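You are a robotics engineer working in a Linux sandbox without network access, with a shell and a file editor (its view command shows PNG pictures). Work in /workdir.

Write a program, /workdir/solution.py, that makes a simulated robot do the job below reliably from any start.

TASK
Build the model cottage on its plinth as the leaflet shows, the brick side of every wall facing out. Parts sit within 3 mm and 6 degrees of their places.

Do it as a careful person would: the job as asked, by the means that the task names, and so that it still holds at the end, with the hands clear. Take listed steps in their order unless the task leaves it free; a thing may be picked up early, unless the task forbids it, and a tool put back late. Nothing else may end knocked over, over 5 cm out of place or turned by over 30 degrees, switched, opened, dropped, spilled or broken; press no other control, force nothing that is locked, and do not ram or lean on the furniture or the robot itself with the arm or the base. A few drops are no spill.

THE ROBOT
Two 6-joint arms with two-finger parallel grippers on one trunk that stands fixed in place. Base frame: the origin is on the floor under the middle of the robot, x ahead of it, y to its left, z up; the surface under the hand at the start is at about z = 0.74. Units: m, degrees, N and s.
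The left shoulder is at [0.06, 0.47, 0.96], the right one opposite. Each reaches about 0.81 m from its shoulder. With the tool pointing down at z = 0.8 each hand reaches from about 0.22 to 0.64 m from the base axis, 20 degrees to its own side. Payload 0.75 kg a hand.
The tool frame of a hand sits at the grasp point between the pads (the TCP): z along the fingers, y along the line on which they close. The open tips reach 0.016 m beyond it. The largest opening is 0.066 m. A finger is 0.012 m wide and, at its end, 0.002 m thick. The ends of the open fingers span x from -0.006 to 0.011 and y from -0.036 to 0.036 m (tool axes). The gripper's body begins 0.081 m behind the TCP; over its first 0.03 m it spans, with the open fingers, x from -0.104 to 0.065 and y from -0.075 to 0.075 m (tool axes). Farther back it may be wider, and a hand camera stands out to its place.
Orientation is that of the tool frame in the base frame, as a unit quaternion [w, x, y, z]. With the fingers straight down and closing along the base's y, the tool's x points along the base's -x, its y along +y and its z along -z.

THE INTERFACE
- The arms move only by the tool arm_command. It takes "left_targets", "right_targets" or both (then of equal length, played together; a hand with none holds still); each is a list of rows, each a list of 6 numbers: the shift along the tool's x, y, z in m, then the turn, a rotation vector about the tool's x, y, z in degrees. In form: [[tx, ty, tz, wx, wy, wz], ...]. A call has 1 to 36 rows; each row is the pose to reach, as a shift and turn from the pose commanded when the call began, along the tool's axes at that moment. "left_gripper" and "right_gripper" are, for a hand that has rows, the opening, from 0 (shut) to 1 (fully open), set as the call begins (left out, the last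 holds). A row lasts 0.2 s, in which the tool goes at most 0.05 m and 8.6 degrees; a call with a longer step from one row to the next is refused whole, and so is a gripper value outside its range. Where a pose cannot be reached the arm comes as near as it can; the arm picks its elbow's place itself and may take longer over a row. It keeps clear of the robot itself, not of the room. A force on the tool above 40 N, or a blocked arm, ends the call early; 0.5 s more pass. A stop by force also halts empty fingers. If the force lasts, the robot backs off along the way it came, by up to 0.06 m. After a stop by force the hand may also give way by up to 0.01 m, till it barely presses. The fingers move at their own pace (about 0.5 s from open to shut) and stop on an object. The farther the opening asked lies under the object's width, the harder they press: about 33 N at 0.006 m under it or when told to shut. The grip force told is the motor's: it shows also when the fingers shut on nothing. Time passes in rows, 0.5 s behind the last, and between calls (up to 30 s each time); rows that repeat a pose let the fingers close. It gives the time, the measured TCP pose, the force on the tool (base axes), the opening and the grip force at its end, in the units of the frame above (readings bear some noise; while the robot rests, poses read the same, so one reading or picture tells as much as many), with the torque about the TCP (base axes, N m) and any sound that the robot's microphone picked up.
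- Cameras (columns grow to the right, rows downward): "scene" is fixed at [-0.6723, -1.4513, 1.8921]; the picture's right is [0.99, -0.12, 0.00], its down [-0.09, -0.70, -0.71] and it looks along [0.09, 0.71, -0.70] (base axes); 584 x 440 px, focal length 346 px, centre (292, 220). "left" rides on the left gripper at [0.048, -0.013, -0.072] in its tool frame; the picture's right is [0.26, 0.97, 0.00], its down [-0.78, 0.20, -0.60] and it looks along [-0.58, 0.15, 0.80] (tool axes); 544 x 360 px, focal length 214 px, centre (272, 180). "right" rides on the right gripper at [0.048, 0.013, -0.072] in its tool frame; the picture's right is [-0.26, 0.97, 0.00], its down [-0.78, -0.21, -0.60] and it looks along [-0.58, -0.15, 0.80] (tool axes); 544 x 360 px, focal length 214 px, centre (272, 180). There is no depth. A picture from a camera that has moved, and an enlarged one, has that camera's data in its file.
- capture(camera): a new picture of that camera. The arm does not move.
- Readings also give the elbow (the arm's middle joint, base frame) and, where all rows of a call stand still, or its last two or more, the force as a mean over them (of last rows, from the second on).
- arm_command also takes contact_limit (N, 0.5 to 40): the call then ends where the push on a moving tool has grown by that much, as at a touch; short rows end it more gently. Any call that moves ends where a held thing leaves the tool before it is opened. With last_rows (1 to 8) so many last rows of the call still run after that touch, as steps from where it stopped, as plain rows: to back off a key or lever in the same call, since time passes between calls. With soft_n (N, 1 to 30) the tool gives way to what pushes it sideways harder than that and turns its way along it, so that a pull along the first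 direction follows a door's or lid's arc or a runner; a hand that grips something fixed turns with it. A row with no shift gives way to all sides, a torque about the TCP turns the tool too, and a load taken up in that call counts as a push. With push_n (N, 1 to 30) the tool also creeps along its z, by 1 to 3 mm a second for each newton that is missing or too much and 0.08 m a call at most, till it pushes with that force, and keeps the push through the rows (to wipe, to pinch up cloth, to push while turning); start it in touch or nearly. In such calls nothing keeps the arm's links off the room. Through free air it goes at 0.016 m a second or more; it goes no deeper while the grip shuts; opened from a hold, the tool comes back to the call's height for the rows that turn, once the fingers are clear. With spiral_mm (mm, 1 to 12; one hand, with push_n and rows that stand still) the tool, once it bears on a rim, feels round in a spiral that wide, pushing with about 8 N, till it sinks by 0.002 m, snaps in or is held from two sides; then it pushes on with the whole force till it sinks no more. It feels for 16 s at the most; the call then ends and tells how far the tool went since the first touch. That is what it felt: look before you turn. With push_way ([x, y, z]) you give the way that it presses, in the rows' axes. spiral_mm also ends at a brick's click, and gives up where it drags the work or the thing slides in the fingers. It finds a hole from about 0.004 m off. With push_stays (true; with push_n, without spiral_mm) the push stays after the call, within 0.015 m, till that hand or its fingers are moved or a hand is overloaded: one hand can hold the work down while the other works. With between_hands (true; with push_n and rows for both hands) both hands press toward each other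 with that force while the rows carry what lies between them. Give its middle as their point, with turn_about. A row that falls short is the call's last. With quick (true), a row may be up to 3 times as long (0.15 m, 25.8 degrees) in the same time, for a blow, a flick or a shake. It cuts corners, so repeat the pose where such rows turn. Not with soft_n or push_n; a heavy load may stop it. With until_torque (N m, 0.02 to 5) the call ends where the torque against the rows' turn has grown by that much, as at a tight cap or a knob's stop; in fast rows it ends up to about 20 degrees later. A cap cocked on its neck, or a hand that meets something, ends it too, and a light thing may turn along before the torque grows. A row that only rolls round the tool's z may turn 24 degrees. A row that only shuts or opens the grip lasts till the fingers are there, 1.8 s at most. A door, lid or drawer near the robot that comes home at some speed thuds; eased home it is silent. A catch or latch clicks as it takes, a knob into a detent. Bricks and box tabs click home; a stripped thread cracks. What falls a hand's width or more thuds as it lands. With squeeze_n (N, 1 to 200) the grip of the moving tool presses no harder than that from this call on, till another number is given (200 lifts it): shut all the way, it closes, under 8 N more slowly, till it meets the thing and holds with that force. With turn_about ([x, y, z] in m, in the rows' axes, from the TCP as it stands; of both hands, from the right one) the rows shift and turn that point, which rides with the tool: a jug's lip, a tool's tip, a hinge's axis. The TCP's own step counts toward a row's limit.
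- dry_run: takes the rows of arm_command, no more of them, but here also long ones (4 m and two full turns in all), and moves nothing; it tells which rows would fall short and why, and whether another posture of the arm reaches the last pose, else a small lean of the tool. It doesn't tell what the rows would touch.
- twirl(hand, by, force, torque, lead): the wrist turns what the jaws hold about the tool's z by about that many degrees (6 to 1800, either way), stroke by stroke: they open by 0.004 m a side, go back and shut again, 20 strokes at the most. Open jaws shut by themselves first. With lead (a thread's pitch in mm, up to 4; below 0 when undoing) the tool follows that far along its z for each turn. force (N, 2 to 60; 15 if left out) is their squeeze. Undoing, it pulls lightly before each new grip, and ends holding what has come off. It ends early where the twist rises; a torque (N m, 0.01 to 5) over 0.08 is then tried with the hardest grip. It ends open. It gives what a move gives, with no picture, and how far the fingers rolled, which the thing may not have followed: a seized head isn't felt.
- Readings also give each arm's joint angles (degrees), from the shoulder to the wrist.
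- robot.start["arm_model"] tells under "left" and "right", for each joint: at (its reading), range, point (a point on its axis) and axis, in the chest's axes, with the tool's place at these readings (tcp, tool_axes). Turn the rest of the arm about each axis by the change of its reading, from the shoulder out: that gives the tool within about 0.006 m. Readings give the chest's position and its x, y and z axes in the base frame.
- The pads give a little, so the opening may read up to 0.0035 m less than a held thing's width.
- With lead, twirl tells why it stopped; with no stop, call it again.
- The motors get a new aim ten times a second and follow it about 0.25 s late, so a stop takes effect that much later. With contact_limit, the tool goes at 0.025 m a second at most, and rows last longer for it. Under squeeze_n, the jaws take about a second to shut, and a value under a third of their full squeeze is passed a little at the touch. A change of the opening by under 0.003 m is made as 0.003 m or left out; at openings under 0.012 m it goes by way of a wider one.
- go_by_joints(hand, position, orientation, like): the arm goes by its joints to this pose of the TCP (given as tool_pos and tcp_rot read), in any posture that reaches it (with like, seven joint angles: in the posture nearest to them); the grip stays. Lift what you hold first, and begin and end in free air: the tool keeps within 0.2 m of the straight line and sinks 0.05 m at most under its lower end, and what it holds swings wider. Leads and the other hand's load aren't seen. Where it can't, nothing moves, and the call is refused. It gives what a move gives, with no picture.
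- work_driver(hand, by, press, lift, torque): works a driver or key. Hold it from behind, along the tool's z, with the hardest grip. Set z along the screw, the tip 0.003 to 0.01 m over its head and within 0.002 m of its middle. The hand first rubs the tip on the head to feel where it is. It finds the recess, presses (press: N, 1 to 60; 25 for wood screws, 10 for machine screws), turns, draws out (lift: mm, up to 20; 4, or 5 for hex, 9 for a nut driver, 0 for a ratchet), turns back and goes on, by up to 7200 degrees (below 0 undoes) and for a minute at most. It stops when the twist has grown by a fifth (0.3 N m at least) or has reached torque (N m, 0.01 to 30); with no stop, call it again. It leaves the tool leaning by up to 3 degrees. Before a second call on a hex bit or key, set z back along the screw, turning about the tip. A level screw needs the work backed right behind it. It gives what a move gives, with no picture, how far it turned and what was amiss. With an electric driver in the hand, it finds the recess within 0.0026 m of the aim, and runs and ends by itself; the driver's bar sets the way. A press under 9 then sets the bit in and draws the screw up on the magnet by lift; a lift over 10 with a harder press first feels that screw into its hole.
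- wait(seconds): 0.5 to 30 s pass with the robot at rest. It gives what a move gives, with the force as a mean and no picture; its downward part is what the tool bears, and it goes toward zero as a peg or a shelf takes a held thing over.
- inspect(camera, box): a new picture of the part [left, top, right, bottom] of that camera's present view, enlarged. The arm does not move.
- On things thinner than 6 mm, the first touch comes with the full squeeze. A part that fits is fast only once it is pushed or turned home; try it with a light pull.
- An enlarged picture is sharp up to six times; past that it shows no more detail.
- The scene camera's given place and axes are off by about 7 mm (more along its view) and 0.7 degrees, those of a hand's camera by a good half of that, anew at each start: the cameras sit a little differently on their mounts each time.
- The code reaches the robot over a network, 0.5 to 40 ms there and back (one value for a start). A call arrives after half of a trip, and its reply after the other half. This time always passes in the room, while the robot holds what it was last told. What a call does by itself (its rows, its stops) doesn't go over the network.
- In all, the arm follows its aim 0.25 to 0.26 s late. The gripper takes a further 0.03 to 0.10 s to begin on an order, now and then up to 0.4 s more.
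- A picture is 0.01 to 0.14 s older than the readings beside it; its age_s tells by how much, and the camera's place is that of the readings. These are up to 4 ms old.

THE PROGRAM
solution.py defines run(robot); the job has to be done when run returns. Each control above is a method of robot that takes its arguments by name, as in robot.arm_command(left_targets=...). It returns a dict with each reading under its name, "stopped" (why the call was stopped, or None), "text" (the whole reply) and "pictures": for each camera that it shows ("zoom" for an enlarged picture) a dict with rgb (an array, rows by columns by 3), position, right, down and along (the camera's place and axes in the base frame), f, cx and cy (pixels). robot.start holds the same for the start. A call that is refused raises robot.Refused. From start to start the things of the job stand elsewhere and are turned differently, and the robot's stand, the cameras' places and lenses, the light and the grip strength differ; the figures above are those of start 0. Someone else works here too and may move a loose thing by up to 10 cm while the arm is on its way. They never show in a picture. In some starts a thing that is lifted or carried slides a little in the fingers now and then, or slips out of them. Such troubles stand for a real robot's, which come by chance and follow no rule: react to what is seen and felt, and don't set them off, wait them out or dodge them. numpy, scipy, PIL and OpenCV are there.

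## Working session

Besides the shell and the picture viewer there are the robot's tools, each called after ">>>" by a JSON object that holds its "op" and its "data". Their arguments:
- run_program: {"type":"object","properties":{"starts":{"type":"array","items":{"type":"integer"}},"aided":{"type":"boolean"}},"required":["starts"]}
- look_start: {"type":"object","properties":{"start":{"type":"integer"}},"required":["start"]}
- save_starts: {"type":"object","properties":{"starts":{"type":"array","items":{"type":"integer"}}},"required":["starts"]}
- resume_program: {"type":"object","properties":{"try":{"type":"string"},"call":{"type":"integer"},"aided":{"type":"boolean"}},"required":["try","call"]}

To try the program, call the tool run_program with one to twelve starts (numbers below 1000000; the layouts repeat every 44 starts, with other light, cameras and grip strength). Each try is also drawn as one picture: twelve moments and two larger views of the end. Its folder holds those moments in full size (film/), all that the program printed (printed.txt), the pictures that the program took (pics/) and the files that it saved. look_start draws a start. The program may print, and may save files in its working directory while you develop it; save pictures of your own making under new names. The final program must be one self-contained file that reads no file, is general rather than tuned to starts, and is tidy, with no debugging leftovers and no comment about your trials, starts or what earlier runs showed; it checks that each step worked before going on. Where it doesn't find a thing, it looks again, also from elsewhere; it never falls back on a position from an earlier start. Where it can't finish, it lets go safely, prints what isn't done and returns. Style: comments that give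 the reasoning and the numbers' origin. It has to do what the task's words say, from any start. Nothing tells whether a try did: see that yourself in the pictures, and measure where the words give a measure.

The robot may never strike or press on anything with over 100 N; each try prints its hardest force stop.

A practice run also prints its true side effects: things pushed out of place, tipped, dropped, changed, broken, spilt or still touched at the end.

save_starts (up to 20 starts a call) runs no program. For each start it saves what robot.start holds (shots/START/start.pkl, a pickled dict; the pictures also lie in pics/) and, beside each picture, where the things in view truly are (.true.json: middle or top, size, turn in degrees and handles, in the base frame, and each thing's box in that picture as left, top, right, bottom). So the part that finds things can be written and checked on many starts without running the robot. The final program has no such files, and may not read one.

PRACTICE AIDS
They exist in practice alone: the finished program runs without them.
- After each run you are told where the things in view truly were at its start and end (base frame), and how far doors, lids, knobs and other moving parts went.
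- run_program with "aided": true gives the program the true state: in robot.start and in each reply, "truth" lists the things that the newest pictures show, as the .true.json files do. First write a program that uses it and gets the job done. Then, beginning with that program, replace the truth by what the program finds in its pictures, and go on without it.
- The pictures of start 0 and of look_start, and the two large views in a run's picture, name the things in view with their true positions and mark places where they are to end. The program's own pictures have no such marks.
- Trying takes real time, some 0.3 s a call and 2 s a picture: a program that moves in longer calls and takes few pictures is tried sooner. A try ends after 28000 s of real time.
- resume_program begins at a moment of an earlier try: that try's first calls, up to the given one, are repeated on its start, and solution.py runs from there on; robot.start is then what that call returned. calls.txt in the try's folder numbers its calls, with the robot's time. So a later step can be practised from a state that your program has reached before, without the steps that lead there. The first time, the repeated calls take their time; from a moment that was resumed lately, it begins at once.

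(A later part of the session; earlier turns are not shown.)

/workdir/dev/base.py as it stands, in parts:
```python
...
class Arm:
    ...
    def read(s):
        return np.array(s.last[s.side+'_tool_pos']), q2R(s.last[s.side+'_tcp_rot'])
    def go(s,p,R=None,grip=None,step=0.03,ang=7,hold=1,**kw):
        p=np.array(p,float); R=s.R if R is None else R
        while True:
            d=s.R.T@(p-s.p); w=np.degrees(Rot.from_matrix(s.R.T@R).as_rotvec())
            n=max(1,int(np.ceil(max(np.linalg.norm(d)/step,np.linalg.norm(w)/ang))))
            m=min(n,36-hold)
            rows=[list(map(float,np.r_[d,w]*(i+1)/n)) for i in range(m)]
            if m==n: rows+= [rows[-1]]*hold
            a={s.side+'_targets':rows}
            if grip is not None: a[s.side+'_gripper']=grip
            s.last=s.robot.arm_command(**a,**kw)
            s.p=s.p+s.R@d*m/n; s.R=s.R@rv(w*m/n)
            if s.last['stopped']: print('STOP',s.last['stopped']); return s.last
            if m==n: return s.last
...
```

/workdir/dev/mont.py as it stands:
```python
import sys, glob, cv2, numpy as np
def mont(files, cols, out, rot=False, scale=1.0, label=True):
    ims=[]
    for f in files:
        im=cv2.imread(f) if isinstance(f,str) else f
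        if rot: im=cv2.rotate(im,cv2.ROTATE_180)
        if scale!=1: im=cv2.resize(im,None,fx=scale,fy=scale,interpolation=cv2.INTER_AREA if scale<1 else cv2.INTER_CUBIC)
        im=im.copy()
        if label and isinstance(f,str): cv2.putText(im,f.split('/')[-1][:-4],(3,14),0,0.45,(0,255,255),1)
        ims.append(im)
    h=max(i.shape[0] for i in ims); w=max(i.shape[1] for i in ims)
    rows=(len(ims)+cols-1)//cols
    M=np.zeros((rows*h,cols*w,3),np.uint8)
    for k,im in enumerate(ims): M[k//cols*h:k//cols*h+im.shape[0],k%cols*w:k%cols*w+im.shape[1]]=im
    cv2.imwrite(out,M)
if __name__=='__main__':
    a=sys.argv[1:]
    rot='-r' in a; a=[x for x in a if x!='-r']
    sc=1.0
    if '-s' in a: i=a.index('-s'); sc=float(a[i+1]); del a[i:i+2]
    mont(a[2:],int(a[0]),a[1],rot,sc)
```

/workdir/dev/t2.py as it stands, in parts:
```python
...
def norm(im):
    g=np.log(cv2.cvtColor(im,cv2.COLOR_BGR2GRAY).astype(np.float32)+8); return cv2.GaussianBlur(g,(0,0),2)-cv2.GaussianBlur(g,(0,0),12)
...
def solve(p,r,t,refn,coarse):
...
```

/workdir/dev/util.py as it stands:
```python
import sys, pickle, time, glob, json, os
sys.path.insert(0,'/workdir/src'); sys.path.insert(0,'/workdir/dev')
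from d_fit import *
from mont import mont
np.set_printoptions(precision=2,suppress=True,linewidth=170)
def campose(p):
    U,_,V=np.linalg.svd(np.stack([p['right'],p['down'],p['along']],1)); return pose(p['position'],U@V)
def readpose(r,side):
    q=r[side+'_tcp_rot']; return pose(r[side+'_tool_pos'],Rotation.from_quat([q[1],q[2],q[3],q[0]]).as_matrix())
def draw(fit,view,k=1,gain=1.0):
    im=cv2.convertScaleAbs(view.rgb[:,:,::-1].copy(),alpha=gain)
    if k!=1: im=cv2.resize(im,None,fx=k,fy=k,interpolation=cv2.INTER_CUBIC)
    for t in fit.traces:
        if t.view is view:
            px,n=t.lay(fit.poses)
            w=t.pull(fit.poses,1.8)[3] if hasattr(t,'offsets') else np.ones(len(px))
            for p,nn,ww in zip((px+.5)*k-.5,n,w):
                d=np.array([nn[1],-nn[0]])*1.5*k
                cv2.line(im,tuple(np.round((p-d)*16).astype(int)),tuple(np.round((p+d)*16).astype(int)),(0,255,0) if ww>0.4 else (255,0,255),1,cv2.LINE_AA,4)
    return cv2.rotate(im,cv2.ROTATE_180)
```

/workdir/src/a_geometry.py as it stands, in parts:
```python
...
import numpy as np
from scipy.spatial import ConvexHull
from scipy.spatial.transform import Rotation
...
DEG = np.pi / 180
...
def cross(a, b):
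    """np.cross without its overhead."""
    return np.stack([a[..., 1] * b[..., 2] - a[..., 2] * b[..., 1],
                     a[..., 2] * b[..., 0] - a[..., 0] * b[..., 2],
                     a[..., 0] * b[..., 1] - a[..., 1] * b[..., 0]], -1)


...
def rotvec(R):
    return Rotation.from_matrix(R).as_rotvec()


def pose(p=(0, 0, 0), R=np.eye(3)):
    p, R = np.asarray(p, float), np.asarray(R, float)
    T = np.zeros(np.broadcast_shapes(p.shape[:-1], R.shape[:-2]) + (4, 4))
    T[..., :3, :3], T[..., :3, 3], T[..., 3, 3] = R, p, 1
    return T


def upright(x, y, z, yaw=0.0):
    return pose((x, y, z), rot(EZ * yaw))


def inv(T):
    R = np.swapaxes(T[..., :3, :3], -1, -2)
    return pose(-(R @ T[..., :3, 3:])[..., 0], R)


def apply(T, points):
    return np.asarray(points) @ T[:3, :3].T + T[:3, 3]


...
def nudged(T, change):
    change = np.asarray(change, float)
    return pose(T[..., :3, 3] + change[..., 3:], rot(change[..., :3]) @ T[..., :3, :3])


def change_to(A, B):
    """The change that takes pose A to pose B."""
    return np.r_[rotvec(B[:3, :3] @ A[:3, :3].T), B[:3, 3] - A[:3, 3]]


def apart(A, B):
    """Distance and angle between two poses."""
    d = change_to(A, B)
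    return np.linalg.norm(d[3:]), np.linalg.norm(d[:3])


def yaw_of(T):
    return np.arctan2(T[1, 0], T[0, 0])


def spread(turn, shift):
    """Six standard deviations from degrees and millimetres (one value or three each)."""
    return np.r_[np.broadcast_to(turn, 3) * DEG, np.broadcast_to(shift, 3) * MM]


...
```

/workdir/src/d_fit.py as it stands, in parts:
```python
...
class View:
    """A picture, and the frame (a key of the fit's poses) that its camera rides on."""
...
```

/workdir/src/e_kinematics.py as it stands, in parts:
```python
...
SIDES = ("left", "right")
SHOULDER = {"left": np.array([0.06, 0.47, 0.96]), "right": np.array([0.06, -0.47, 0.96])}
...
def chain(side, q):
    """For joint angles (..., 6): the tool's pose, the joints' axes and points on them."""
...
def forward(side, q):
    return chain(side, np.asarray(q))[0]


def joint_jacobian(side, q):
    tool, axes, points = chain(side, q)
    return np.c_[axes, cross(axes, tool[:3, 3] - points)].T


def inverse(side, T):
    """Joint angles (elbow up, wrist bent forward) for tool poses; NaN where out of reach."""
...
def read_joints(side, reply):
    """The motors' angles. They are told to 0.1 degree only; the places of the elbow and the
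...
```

View /tmp/m1.png

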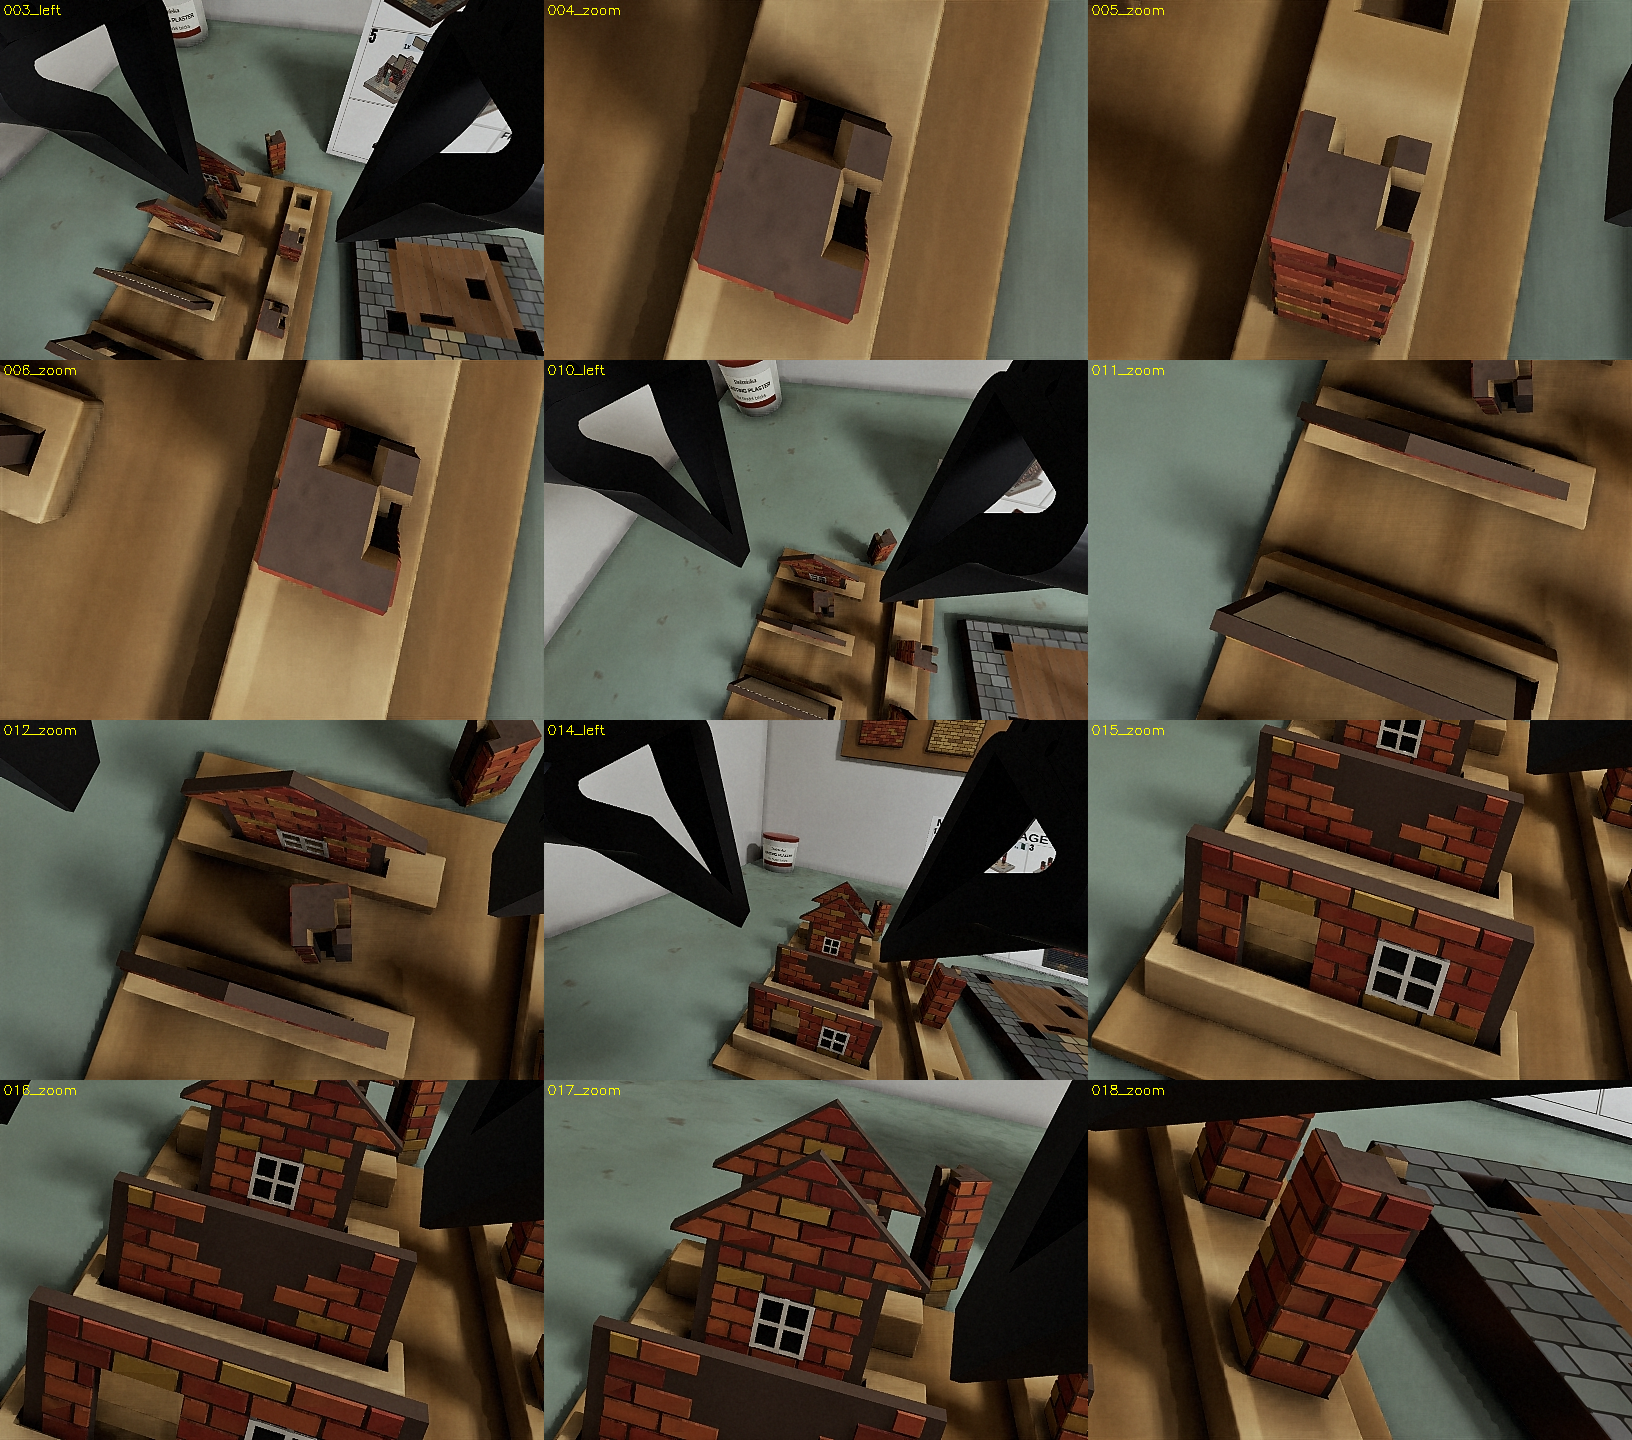

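View /tmp/m2.png

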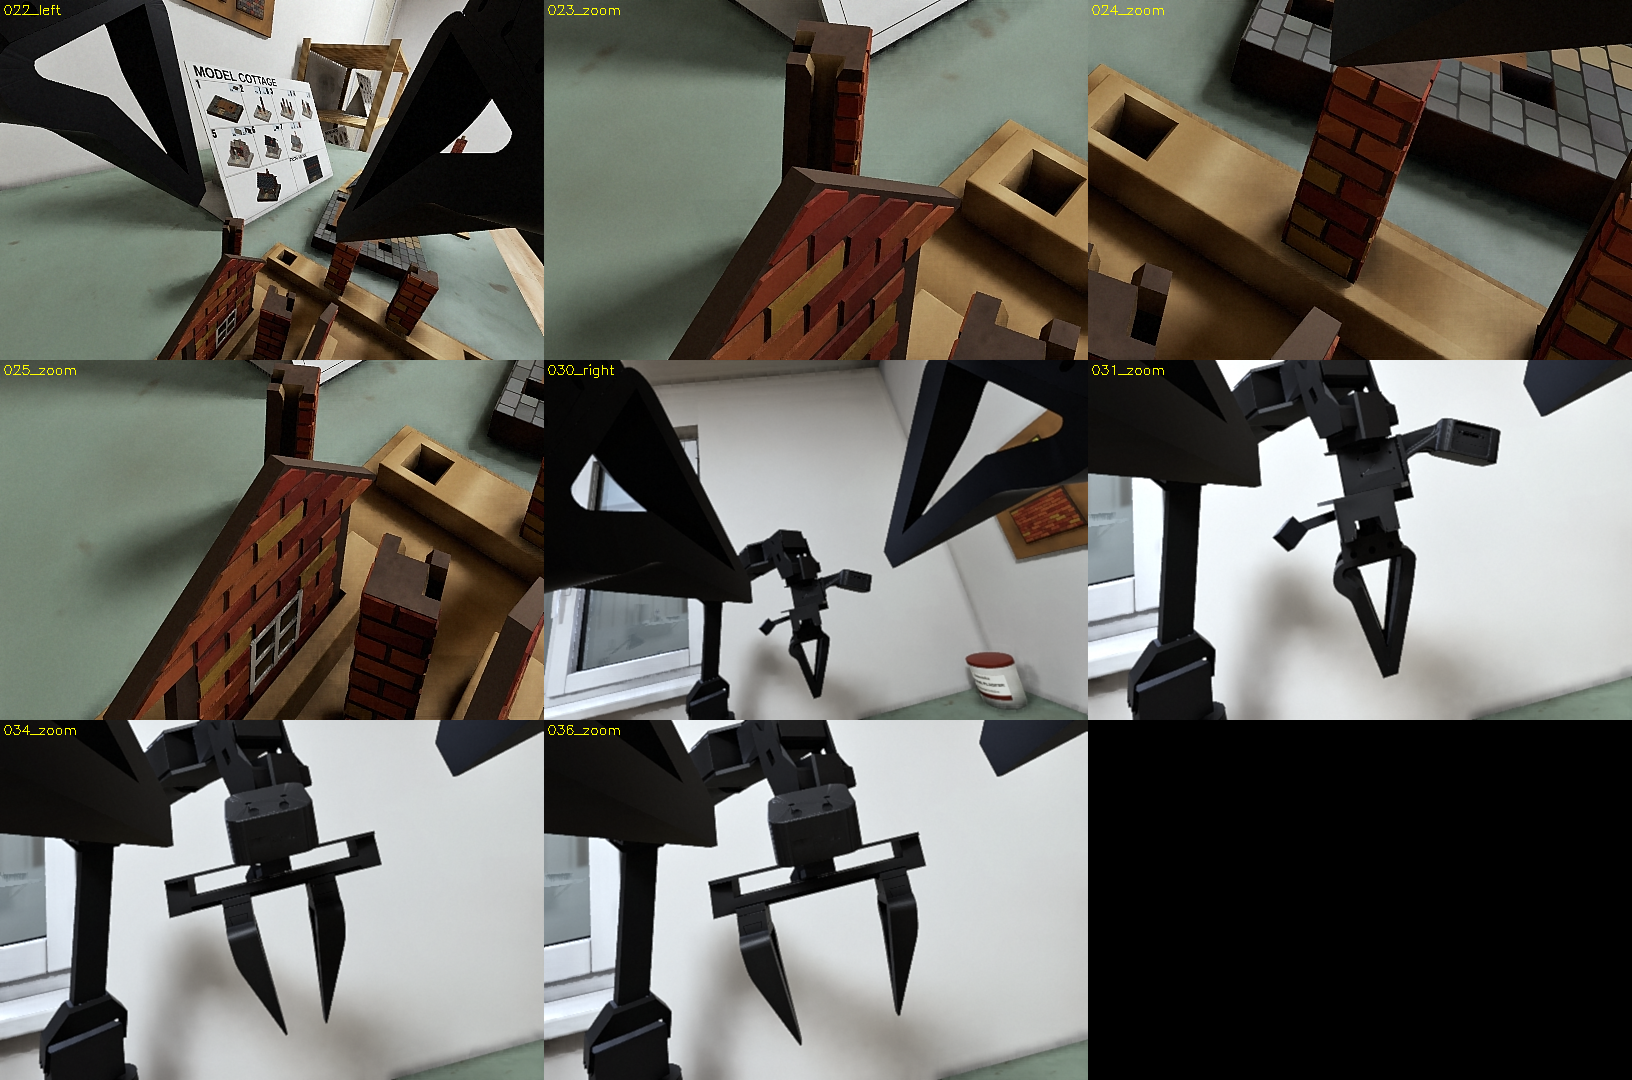

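View /tmp/m3.png

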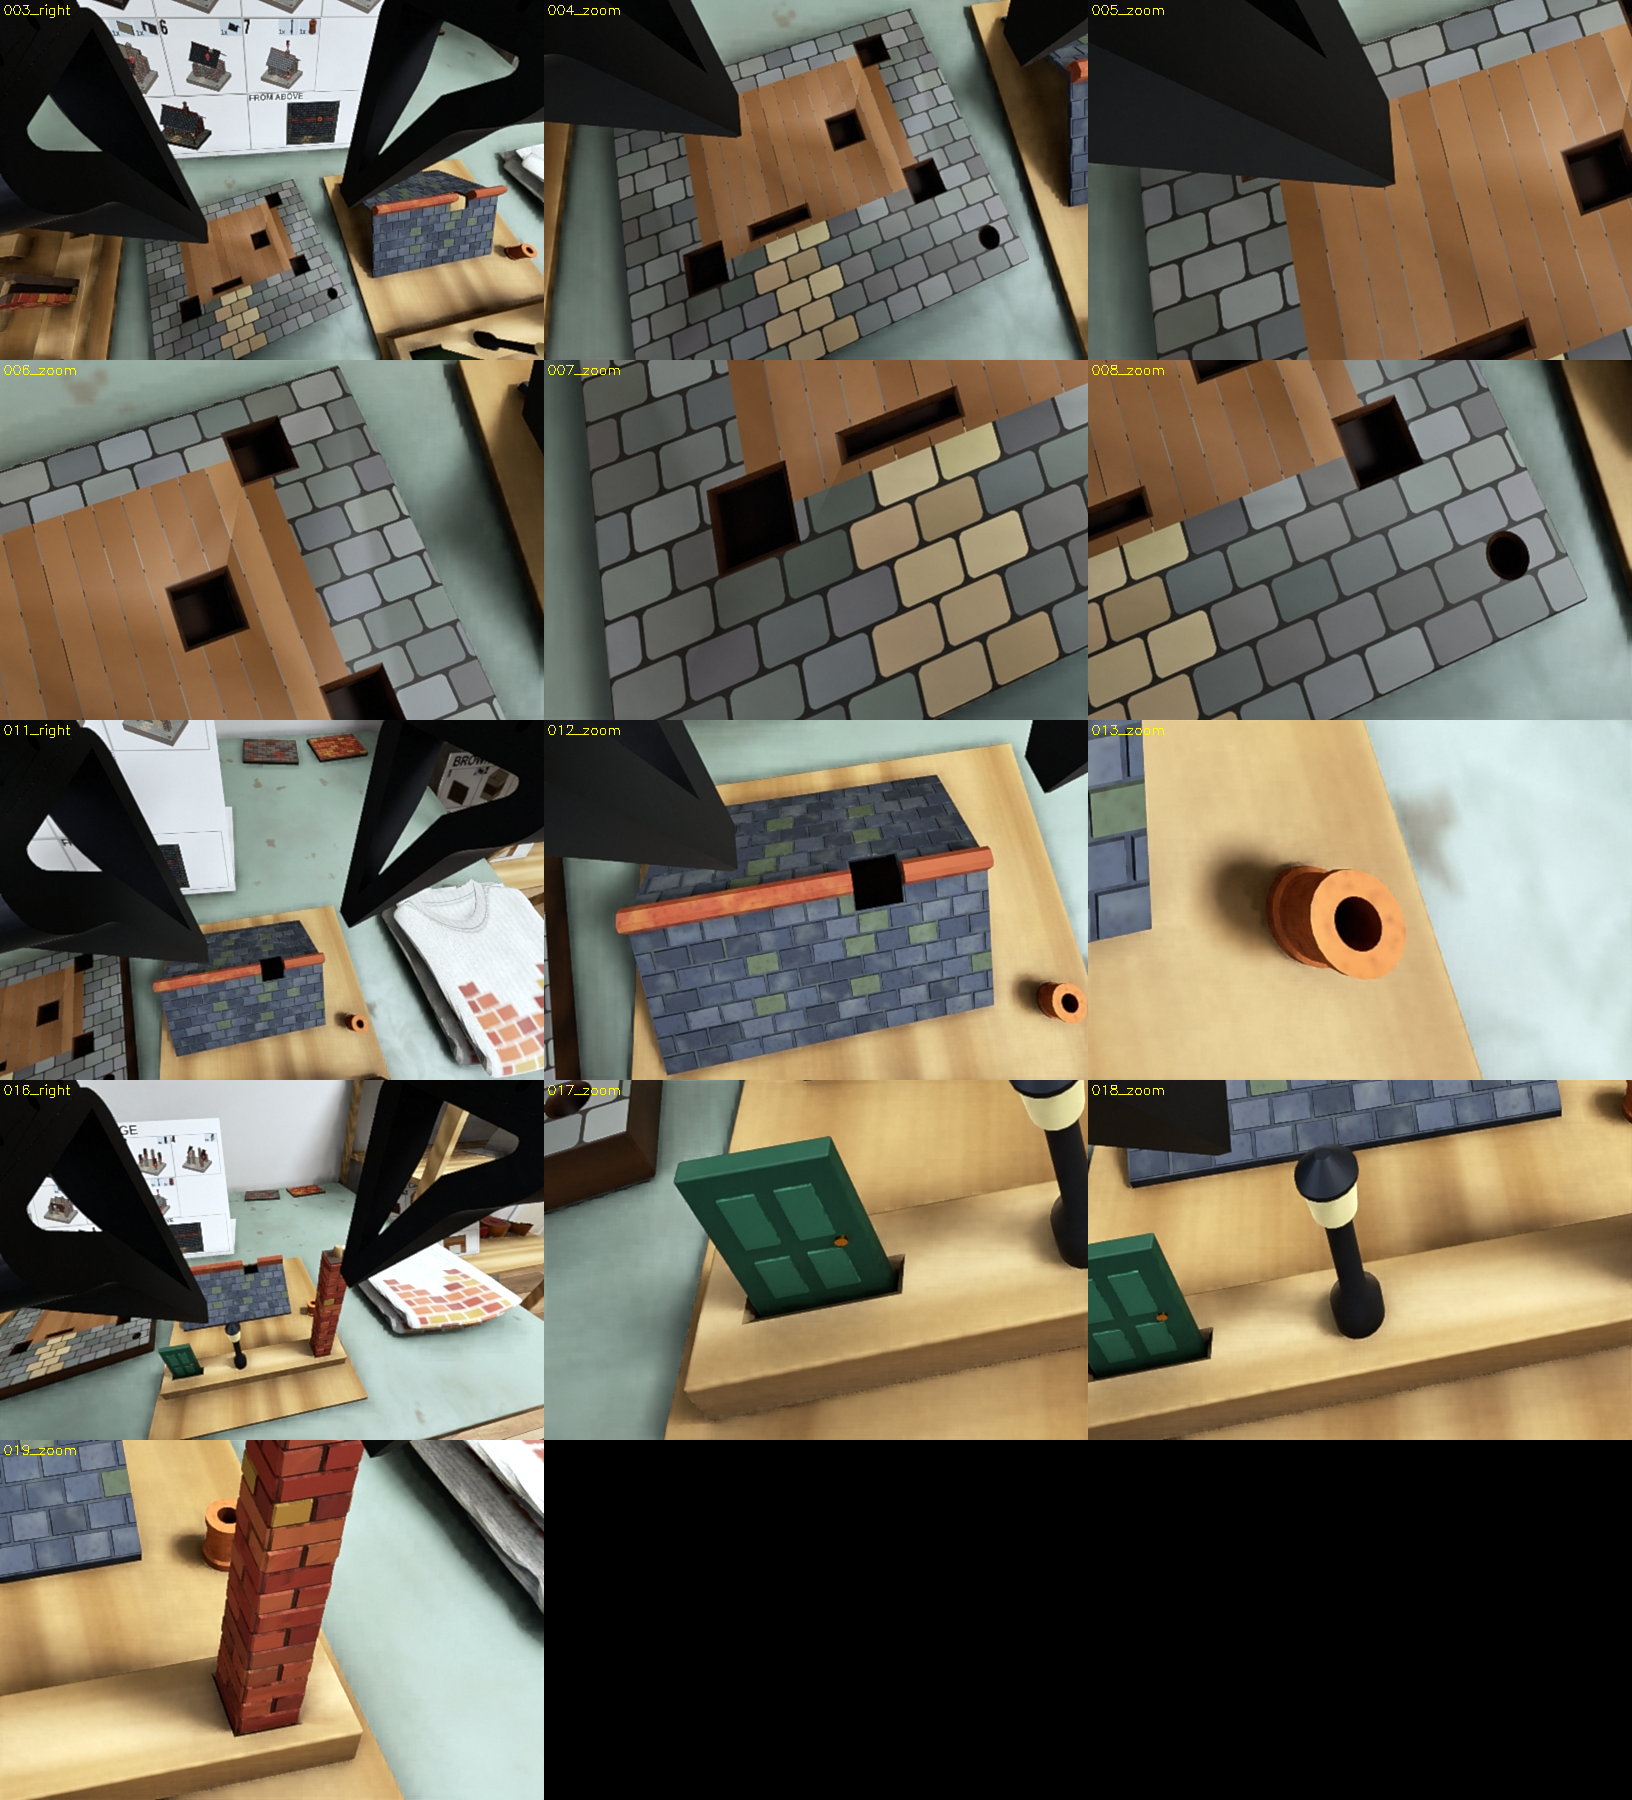

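```bash
cd /workdir; cat dev/t3.py dev/t4.py dev/t8.py; ls runs/010_start24 runs/012_start30; python3 - <<'E'
import pickle
d=pickle.load(open('/workdir/shots/0/start.pkl','rb')); print(d.keys()); print({k:v for k,v in d['pictures']['left'].items() if k!='rgb'})
E
```

```text
from util import *
import c_kit
PL=c_kit.plinth_shape()
tex=cv2.imread('/workdir/dev/plinth_tex.png')
hp=lambda x:x-cv2.GaussianBlur(x,(0,0),8)
ref=hp(np.log(cv2.resize(tex,None,fx=1/8,fy=1/8,interpolation=cv2.INTER_AREA).astype(np.float32)+8))[10:-10,10:-10]
def coarse(v,cam,Tp):
    n=240; u,w=np.meshgrid(np.arange(n)+.5,np.arange(n)+.5); best=None
    for ang in range(-8,9,2):
        T=Tp@upright(0,0,0,ang*DEG)
        m=v.project(cam,apply(T,np.stack([(u-n/2)/750,(n/2-w)/750,0*u],-1)))[0].astype(np.float32)
        s=cv2.matchTemplate(hp(cv2.remap(v.log,m,None,cv2.INTER_LINEAR,borderMode=cv2.BORDER_REPLICATE)[:,:,::-1].copy()),ref,cv2.TM_CCOEFF_NORMED)
        _,mx,_,l=cv2.minMaxLoc(s)
        if best is None or mx>best[0]: best=(mx,T@upright((l[0]+ref.shape[1]/2-n/2)/750,(n/2-l[1]-ref.shape[0]/2)/750,0))
    return Tp@inv(best[1])@cam
for run in sys.argv[1:]:
    D=pickle.load(open(run+'/cal.pkl','rb'))
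    t={t['name']:t for t in D['start']['truth']}['cottage plinth']
    Tp=upright(*t['centre'][:2],0.766,t['yaw']*DEG); out=[]; ims=[]
    for e in D['log']:
        v=View(e['pic'],'cam',np.eye(4)); cam=campose(e['pic']); c0=coarse(v,cam,Tp); t0=time.time()
        f=Fit([v],dict(cam=c0,pl=Tp),dict(cam=(None,c0,spread(5,30))),dict(pl=(PL,0)),['pl'],600).settle((8,6,4,2.5)); f.retrace(); f.settle((2,1.5))
        out.append(dict(side=e['side'],read=e['read'],cmd=e['cmd'],cam=cam,true=f.poses['cam'],sup=f.support('pl')[0],sd=f.deviation('cam')))
        if len(out)%13==0: print(f.support('pl'),f.deviation('cam')/spread(1,1),time.time()-t0); ims.append(draw(f,v))
    print(np.array([o['sup'] for o in out]))
    pickle.dump(dict(start={k:v for k,v in D['start'].items()},obs=out),open(run+'/obs.pkl','wb'))
    mont(ims,2,'/tmp/m.png')
from util import *
from scipy.optimize import least_squares
J6=[0,1,3,4,5,6]
def fk(M,q,chest,all=False):
    T=np.eye(4); ax=[];pt=[]
    for j,a in zip(J6,q):
        w=unit(M['axis'][j]); p=np.array(M['point'][j])+chest; R=rot(w*(a-M['at'][j]*DEG))
        ax.append(T[:3,:3]@w); pt.append(apply(T,p))
        T=T@pose(p-R@p,R)
    U,_,V=np.linalg.svd(np.array(M['tool_axes']).T)
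    T=T@pose(np.array(M['tcp'])+chest,U@V)
    return (T,np.array(ax),np.array(pt)) if all else T
if __name__=='__main__':
  for run in sys.argv[1:]:
    D=pickle.load(open(run+'/obs.pkl','rb')); chest=np.array(D['start']['chest position'])
    for side in('left','right'):
        M=D['start']['arm_model'][side]; O=[o for o in D['obs'] if o['side']==side]
        Q=np.array([np.array(o['read'][side+'_joint angles'])[J6]*DEG for o in O])
        Tr=np.array([readpose(o['read'],side) for o in O])
        sc=spread(1,1)
        d=np.array([change_to(fk(M,q,chest),T) for q,T in zip(Q,Tr)])/sc
        print(run,side,'fk vs read',d.mean(0),d.std(0))
        d=np.array([change_to(pose(*o['cmd']),T) for o,T in zip(O,Tr)])/sc
        print('  read-cmd',np.median(d,0),1.48*np.median(abs(d-np.median(d,0)),0))
        mo=np.array([inv(T)@o['cam'] for o,T in zip(O,Tr)]); print('  mount',mo[:,:3,3].mean(0)*1e3,mo[:,:3,3].std(0)*1e3)
        mount=mo[0]
        d=np.array([change_to(T,o['true']@inv(mount)) for o,T in zip(O,Tr)])/sc
        print('  tcp err world',d.mean(0),d.std(0))
        d=np.array([change_to(np.eye(4),inv(T)@o['true']@inv(mount)) for o,T in zip(O,Tr)])/sc
        print('  tcp err tool',d.mean(0),d.std(0))
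        # gravity torques with rough masses
        def grav(q):
            T,ax,pt=fk(M,q,chest,True)
            cs=[((pt[1]+pt[2])/2,0.9,1),((pt[2]+pt[4])/2,0.7,3),(apply(T,[-0.01,0,-0.12]),0.8,5)]
            return np.array([sum(m*np.cross(c-pt[j],[0,0,-9.8])@ax[j] for c,m,k in cs if k>=j) for j in range(6)])
        G=np.array([grav(q) for q in Q])
        Qc=[]
        for o,q in zip(O,Q):
            T,ax,pt=fk(M,q,chest,True); Jm=np.c_[ax,np.cross(ax,T[:3,3]-pt)].T
            Qc.append(np.linalg.solve(Jm,change_to(readpose(o['read'],side),pose(*o['cmd']))))
        S=np.sign(Q-np.r_[Q[:1],Q[:-1]])
        for name,use in (('off',()),('off+grav',('g',)),('off+grav+sgn',('g','s')),('off+grav+back',('g','b')),('all',('g','s','b','k'))):
            def res(x):
                out=[]
                for o,q,g,s,T in zip(O,Q,G,S,Tr):
                    dq=x[:6]*DEG+('g' in use)*x[15:21]*DEG*g+('s' in use)*x[21:27]*DEG*np.tanh(g/0.05)+('b' in use)*x[27:33]*DEG*s+('k' in use)*x[33:39]*DEG*q
                    Tm=T@inv(fk(M,q,chest))@fk(M,q+dq,chest)
                    Tm=upright(x[12]*MM,x[13]*MM,0,0)@pose([0.43,0,0])@upright(0,0,0,x[14]*DEG)@pose([-0.43,0,0])@Tm@nudged(mount,x[6:12]*sc)
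                    out.append(change_to(Tm,o['true'])/spread(0.15,0.7))
                return np.r_[np.ravel(out),x[:6]/4,x[6:9]/0.5,x[9:12]/4,x[12:14]/0.4,x[14]/0.3,x[15:]/1]
            r=least_squares(res,np.zeros(39),max_nfev=6)
            e=r.fun[:6*len(O)].reshape(-1,6)*spread(0.15,0.7)/sc
            print('  ',name,'rms',e.std(0),'off',r.x[:6],'mount',r.x[6:12]); 
            if len(use)>1 or use==('g',): print('       ',r.x[15:21],r.x[21:27],r.x[27:33],r.x[33:39])
from util import *
from e_kinematics import *
from scipy.optimize import least_squares
L=pickle.load(open(sys.argv[1]+'/fr.pkl','rb'))
H=np.array([.12,.95,.46,.18,.22,.1])
for side in SIDES:
  E=[e for e in L if e['side']==side]; allr=[]; allt=[]; tags=[]
  for k in range(9):
    G=E[25*k+1:25*k+25]
    q0=np.array([e['q0'] for e in G])/DEG; q=np.array([e['q'] for e in G])/DEG; c=np.array([e['path'][-1 if e['tag']<2 else 0] for e in G])/DEG
    f=lambda x: (np.clip(q0,c-x-H,c-x+H)-q)
    r=least_squares(lambda x:f(x).ravel(),np.mean(c-q,0)); R=f(r.x)
    Jm=joint_jacobian(side,q[0]*DEG); T=forward(side,q[0]*DEG)
    t=(R*DEG)@Jm.T; tip=t[:,3:]+np.cross(t[:,:3],T[:3,2]*0.07); t=t/spread(1,1)
    print(side,q[0].round(0),'joint',R.std(0),'task',t.std(0),'tip',tip.std(0)*1e3); allr.append(R); tags+=[e['tag'] for e in G]
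  A=np.concatenate(allr); print(np.corrcoef(A.T)); tags=np.array(tags)
  for m in range(3): print(m,A[tags==m].std(0))
  print('autocorr',[round(np.corrcoef(A[1:,j],A[:-1,j])[0,1],2) for j in range(6)])
runs/010_start24:
cal.pkl
calls.txt
film
film.png
obs.pkl
pics
printed.txt
solution.py

runs/012_start30:
calls.txt
film
film.png
fr.pkl
pics
printed.txt
solution.py
dict_keys(['stopped', 'text', 't', 'left_tool_pos', 'left_tcp_rot', 'left_ft_force', 'left_wrist_torque', 'left_width', 'left_gripper_force', 'left_joint angles', 'left_elbow', 'right_tool_pos', 'right_tcp_rot', 'right_ft_force', 'right_wrist_torque', 'right_width', 'right_gripper_force', 'right_joint angles', 'right_elbow', 'chest position', 'chest axes', 'pictures', 'arm_model'])
{'position': array([0.293 , 0.0843, 1.0518]), 'right': array([-0.2548,  0.9669,  0.013 ]), 'down': array([0.7797, 0.1975, 0.5942]), 'along': array([ 0.572 ,  0.1615, -0.8042]), 'f': 213.8, 'cx': 272.0, 'cy': 180.0, 'age_s': 0.028}
```

```bash
cd /workdir; cat > dev/t9.py <<'E'
from util import *
from e_kinematics import *
S=[pickle.load(open(f'/workdir/shots/{i}/start.pkl','rb')) for i in range(46)]
print(np.array([s['chest position'] for s in S]).std(0)*1e3, np.array([s['chest axes'] for s in S]).std(0).max())
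for side in SIDES:
    Q=np.array([read_joints(side,s) for s in S]); print(side,(Q/DEG).mean(0),(Q/DEG).std(0))
    M=np.array([inv(forward(side,q))@campose(s['pictures'][side]) for q,s in zip(Q,S)])
    print(M[:,:3,3].mean(0)*1e3,M[:,:3,3].std(0)*1e3,np.array([rotvec(m[:3,:3]@M[0,:3,:3].T) for m in M]).std(0)/DEG, np.array([s['pictures'][side]['f'] for s in S]).std())
    P=np.array([s[side+'_tool_pos'] for s in S]); print(P.min(0),P.max(0))
A=[];B=[]
H=np.array([.12,.95,.46,.18,.22,.1])*DEG
for run in ('24','30'):
    D=pickle.load(open(f'/workdir/runs/010_start{run}/obs.pkl','rb'))
    for side in SIDES:
        O=[o for o in D['obs'] if o['side']==side]
        Q=np.array([read_joints(side,o['read']) for o in O]); C=np.array([inverse(side,pose(*o['cmd'])) for o in O])
        d=Q-C; s=np.sign(np.diff(Q,axis=0,prepend=Q[:1])); d=d+s*H
        ok=(np.abs(d)<4*DEG).all(1)
        for q,e,k in zip(Q,d,ok):
            if k:
                T,ax,pt=chain(side,q); cs=[((pt[1]+pt[2])/2,0.9,1),((pt[2]+pt[4])/2,0.7,3),(apply(T,[-0.01,0,-0.12]),0.8,5)]
                A.append([sum(m*np.cross(c-pt[j],[0,0,-9.8])@ax[j] for c,m,kk in cs if kk>=j) for j in range(6)]); B.append(e/DEG)
        print(run,side,ok.sum(),np.median(d[ok],0)/DEG,d[ok].std(0)/DEG)
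A=np.array(A);B=np.array(B)
for j in range(1,6): print(j,A[:,j].min(),A[:,j].max(),np.polyfit(A[:,j],B[:,j],1))
L=pickle.load(open('/workdir/runs/012_start30/fr.pkl','rb'))
for side in SIDES:
  E=[e for e in L if e['side']==side]
  for k in range(9):
    G=E[25*k+1:25*k+25]
    q0=np.array([e['q0'] for e in G]); q=np.array([e['q'] for e in G]); c=np.array([e['path'][-1 if e['tag']<2 else 0] for e in G])
    from scipy.optimize import least_squares
    r=least_squares(lambda x:(np.clip(q0,c+x-H,c+x+H)-q).ravel(),np.mean(q-c,0))
    T,ax,pt=chain(side,q[0]); cs=[((pt[1]+pt[2])/2,0.9,1),((pt[2]+pt[4])/2,0.7,3),(apply(T,[-0.01,0,-0.12]),0.8,5)]
    print(side,r.x/DEG,np.array([sum(m*np.cross(c-pt[j],[0,0,-9.8])@ax[j] for c,m,kk in cs if kk>=j) for j in range(6)]))
E
OMP_NUM_THREADS=1 python3 dev/t9.py
```

```text
[0.11 0.09 0.09] 0.00018751181437258983
left [-47.46  13.94  76.68  -0.01  90.13 -47.37] [ 9.71  7.85 11.2   0.06  6.41  9.72]
[ 48.44 -12.85 -72.08] [0.61 0.45 0.28] [0.06 0.05 0.05] 1.1368683772161603e-13
[0.27 0.03 0.96] [0.42 0.35 1.09]
right [48.12 15.81 74.55  0.02 90.34 48.01] [10.77  7.66 10.19  0.05  5.92 10.77]
[ 48.36  12.87 -71.  ] [0.47 0.42 0.4 ] [0.07 0.06 0.05] 1.1368683772161603e-13
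[ 0.27 -0.37  0.96] [ 0.47 -0.02  1.08]
24 left 26 [-0.09  0.26  0.42  0.35 -0.04 -0.09] [0.14 0.39 0.5  0.15 0.33 0.29]
24 right 26 [-0.06  0.21  0.    0.2   0.03 -0.19] [0.13 0.48 0.39 0.29 0.28 0.22]
30 left 26 [-0.08  0.54 -0.08  0.29  0.21  0.02] [0.12 0.49 0.32 0.18 0.2  0.24]
30 right 26 [ 0.05  0.26  0.13 -0.21  0.13  0.16] [0.11 0.6  0.45 0.31 0.28 0.27]
1 4.173346423388098 7.9782140959995775 [ 0.14 -0.65]
2 3.254303566990431 3.6115067402353667 [-0.34  1.29]
3 -0.31094837043890444 0.2901697889370541 [-0.9   0.13]
4 -0.0037596258273789426 0.37682418969824344 [-0.46  0.17]
5 -0.015016820588777879 0.01819476199535942 [-12.14  -0.04]
left [ 0.    0.36  0.04 -0.09  0.05  0.07] [ 0.    6.35  3.54 -0.16  0.25  0.03]
left [-0.22 -0.21  0.24  0.7   0.05 -0.63] [ 0.    3.2   3.49 -0.23  0.26 -0.02]
left [ 0.16  0.42  0.07 -0.37  0.08  0.08] [ 0.    7.47  3.68 -0.01  0.35 -0.04]
left [ 0.31  0.23  0.26 -0.55  0.11  0.47] [ 0.    5.41  3.37  0.27  0.09 -0.02]
left [ 0.01 -0.81  0.44 -0.5  -0.37  0.39] [ 0.    1.65  3.54  0.02  0.45 -0.03]
left [ 0.2  -0.51  0.41 -0.92 -0.06  0.78] [ 0.    2.61  3.53  0.16  0.33 -0.02]
left [-0.09  0.06  0.13  0.31  0.03 -0.52] [ 0.    4.24  3.48 -0.23  0.24 -0.02]
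left [-0.02 -0.48  0.37 -0.28 -0.28  0.19] [ 0.    2.38  3.54  0.13  0.37 -0.  ]
left [ 0.07  0.47  0.09 -0.13  0.09 -0.09] [ 0.    7.79  3.72 -0.03  0.35 -0.03]
right [-0.16  0.16  0.14  0.78  0.33 -0.52] [ 0.    4.6   3.44 -0.27  0.18 -0.  ]
right [-0.12  0.3   0.18  0.64  0.06 -0.26] [ 0.    6.04  3.65  0.05  0.39 -0.  ]
right [ 0.19 -0.07  0.23  0.03  0.11  0.29] [ 0.    4.32  3.47  0.27  0.18 -0.01]
right [ 0.08 -0.    0.19  0.12  0.01  0.11] [0.   4.26 3.39 0.21 0.22 0.02]
right [-0.09 -0.07  0.15  0.49  0.05 -0.42] [ 0.    4.06  3.56 -0.01  0.43  0.05]
right [0.04 0.32 0.02 0.04 0.08 0.05] [0.   5.98 3.43 0.12 0.11 0.  ]
right [-0.01  0.24  0.06  0.1   0.06 -0.13] [ 0.    5.79  3.41 -0.09  0.13  0.02]
right [-0.12  0.3   0.1   0.94  0.28 -0.51] [ 0.    4.94  3.54 -0.02  0.34  0.04]
right [ 0.08  0.18  0.02 -0.22  0.04  0.23] [0.   3.85 3.44 0.11 0.27 0.03]
```

```bash
cd /workdir; python3 - <<'E'
import re
s=open('src/a_geometry.py').read()
s=s.replace('''    return np.r_[rotvec(B[:3, :3] @ A[:3, :3].T), B[:3, 3] - A[:3, 3]]''','''    turn = rotvec(B[..., :3, :3] @ np.swapaxes(A[..., :3, :3], -1, -2))
    return np.concatenate([turn, B[..., :3, 3] - A[..., :3, 3]], -1)''')
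s=s.replace('''    return np.linalg.norm(d[3:]), np.linalg.norm(d[:3])''','''    return np.linalg.norm(d[..., 3:], axis=-1), np.linalg.norm(d[..., :3], axis=-1)''')
open('src/a_geometry.py','w').write(s)
E
cat > src/f_arm.py <<'E'
from d_fit import *  # DEV
from e_kinematics import *  # DEV

# A joint stops short of its aim by its friction; these half-widths were measured by moving
# each joint to and fro. The shoulder also sags in step with the wrist's distance.
FRICTION = np.array([0.12, 0.95, 0.46, 0.18, 0.22, 0.10]) * DEG
SHOULDER_SAG, ELBOW_SAG = 2.6 * DEG, 0.3 * DEG
FULL_OPENING = 0.066
PICTURE = np.array([544, 360])


def camera_of(picture):
    U, _, V = np.linalg.svd(np.stack([picture["right"], picture["down"], picture["along"]], 1))
    return pose(picture["position"], U @ V)


class Arm:
    """One arm. `q` and `tool` are its true angles and pose: the readings plus the offsets found."""

    def __init__(self, robot, side):
        self.robot, self.side = robot, side
        self.offsets = np.zeros(6)
        self.take(robot.start)
        self.aim = self.reading - self.sag(self.reading)    # what the motors are told, as far as known
        self.short_moves = 0
        picture = robot.start["pictures"][side]
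        self.f = picture["f"]
        self.told_mount = self.mount = inv(forward(side, self.reading)) @ camera_of(picture)

    @property
    def q(self):
        return self.reading + self.offsets

    @property
    def tool(self):
        return forward(self.side, self.q)

    def take(self, reply):
        self.reading = read_joints(self.side, reply)
        self.width = reply[self.side + "_width"]
        self.force = np.array(reply[self.side + "_ft_force"])

    def sag(self, q):
        wrist = chain(self.side, q)[2][3] - SHOULDER[self.side]
        return np.array([0, SHOULDER_SAG * np.hypot(wrist[0], wrist[1]), ELBOW_SAG, 0, 0, 0])

    def aims(self, path, stride):
        """Aims that take the joints through `path`, each leading by its friction the way it turns."""
        here, aims = self.reading, [self.aim]
        lead = np.clip(self.aim + self.sag(here) - here, -FRICTION, FRICTION)
        for goal in np.asarray(path) - self.offsets:
            way = goal - here
            lead = np.where(np.abs(way) > 0.02 * DEG, FRICTION * np.sign(way), lead)
            distance, angle = apart(*(forward(self.side, here + way * np.arange(k, k + 8)[:, None] / 8)
                                      for k in (0, 1)))
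            rows = 8 * max(distance.max() / stride, angle.max() / min(7.5 * DEG, 200 * DEG * stride))
            for share in np.linspace(0, 1, int(rows) + 2):
                # The first of these only takes up the friction.
                aim = here + share * way - self.sag(here + share * way) + lead
                if np.abs(aim - aims[-1]).max() > 1e-5:
                    aims.append(aim)
            here = goal
        return aims[1:] or aims

    def send(self, aims, **options):
        """Plays aims in calls of 36 rows; returns why the arm was stopped, if it was."""
        for first in range(0, len(aims), 36):
            batch = aims[first:first + 36]
            local = inv(forward(self.side, self.aim)) @ forward(self.side, np.array(batch))
            rows = np.c_[local[:, :3, 3], rotvec(local[:, :3, :3]) / DEG]
            reply = self.robot.arm_command(**{self.side + "_targets": rows.tolist()}, **options)
            self.take(reply)
            self.aim = batch[-1]
            if reply["stopped"]:
                self.aim, self.short_moves = self.reading - self.sag(self.reading), 0
                return reply["stopped"]
        return None

    def follow(self, path, stride=0.03, touching=False, **options):
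        """Goes through the true joint angles of `path`, `stride` metres a row at most.
        In free air, what is left of the way tells how far the aim is misjudged. Every move adds
        a scatter of its own, so over short moves in one place the correction is averaged."""
        far = apart(self.tool, forward(self.side, path[-1]))[0] > 0.03
        stopped = self.send(self.aims(path, stride), **options)
        if not stopped and not touching:
            self.short_moves = 1 if far else self.short_moves + 1
            self.aim = self.aim + (self.q - path[-1]) * max(0.35, 1 / self.short_moves)
        return stopped

    def grip(self, opening, squeeze=200):
        return self.send([self.aim] * 2, squeeze_n=squeeze,
                         **{self.side + "_gripper": float(np.clip(opening / FULL_OPENING, 0, 1))})

    def picture(self, points=None):
        """A new picture; with `points`, enlarged so that it just holds them (six times at most)."""
        if points is None:
            picture = self.robot.capture(camera=self.side)["pictures"][self.side]
        else:
            local = apply(inv(self.tool @ self.mount), points)
            pixels = np.clip(local[:, :2] / np.maximum(local[:, 2:], 0.02) * self.f + PICTURE / 2, 0, PICTURE)
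            size = PICTURE * np.clip((np.ptp(pixels, axis=0) / PICTURE).max() * 1.1, 1 / 6, 1)
            corner = np.clip((pixels.min(0) + pixels.max(0) - size) / 2, 0, PICTURE - size)
            box = [int(round(v)) for v in np.r_[corner, corner + size]]
            picture = self.robot.inspect(camera=self.side, box=box)["pictures"]["zoom"]
        # The arm creeps at rest; the picture tells where it is now.
        now = change_to(forward(self.side, self.reading), camera_of(picture) @ inv(self.told_mount))
        J = joint_jacobian(self.side, self.reading) / spread(0.01, 0.1)[:, None]
        self.reading = self.reading + np.linalg.solve(J.T @ J + np.eye(6) / (0.1 * DEG) ** 2,
                                                      J.T @ (now / spread(0.01, 0.1)))
        return View(picture, self.side, self.mount)


def calibrate(arms, sightings, plinth):
    """Finds the joints' offsets, the cameras' mounts and the plinth's place that explain all
    sightings: (side, readings, plinth in the camera's axes, covariance). Returns the plinth's
    pose and each sighting's misfit in standard deviations."""
    scale = np.r_[np.tile(np.r_[np.full(6, 3 * DEG), spread(0.5, 4)], 2), 0.1, 0.1, 1]
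    sides = np.array([SIDES.index(s[0]) for s in sightings])
    readings, seen = (np.array([s[k] for s in sightings]) for k in (1, 2))
    # Offsets and mounts explain the hand's pose to about 0.1 degree and 0.6 mm.
    whiten = np.array([np.linalg.inv(np.linalg.cholesky(s[3] + np.diag(spread(0.12, 0.6) ** 2))) for s in sightings])

    def unpack(x):
        x = x * scale
        found = [(x[12 * i:12 * i + 6], nudged(arms[side].told_mount, x[12 * i + 6:12 * i + 12]))
                 for i, side in enumerate(SIDES)]
        return found, upright(plinth[0, 3] + x[24], plinth[1, 3] + x[25], plinth[2, 3], yaw_of(plinth) + x[26])

    def misfit(x):
        found, place = unpack(x)
        cameras = np.zeros_like(seen)
        for i, (offsets, mount) in enumerate(found):
            cameras[sides == i] = forward(SIDES[i], readings[sides == i] + offsets) @ mount
        return np.r_[(whiten @ change_to(place, cameras @ seen)[:, :, None]).ravel(), x]

    result = least_squares(misfit, np.zeros(27), loss="soft_l1", f_scale=2.0, max_nfev=12)
    found, place = unpack(result.x)
    for side, (offsets, mount) in zip(SIDES, found):
        arms[side].offsets, arms[side].mount = offsets, mount
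    return place, np.sqrt((result.fun[:-27].reshape(-1, 6) ** 2).mean(1))
E
sed -i 's/^from scipy.spatial import ConvexHull/from scipy.optimize import least_squares\nfrom scipy.spatial import ConvexHull/' src/a_geometry.py
cat > dev/t10.py <<'E'
from util import *
import c_kit
from f_arm import *
# colour statistics of the plinth texture
tex=cv2.imread('/workdir/dev/plinth_tex.png'); print(tex.shape)
cv2.imwrite('/tmp/m.png',cv2.resize(tex,None,fx=.5,fy=.5,interpolation=cv2.INTER_AREA))
E
python3 dev/t10.py
```

```text
(1152, 1380, 3)
```

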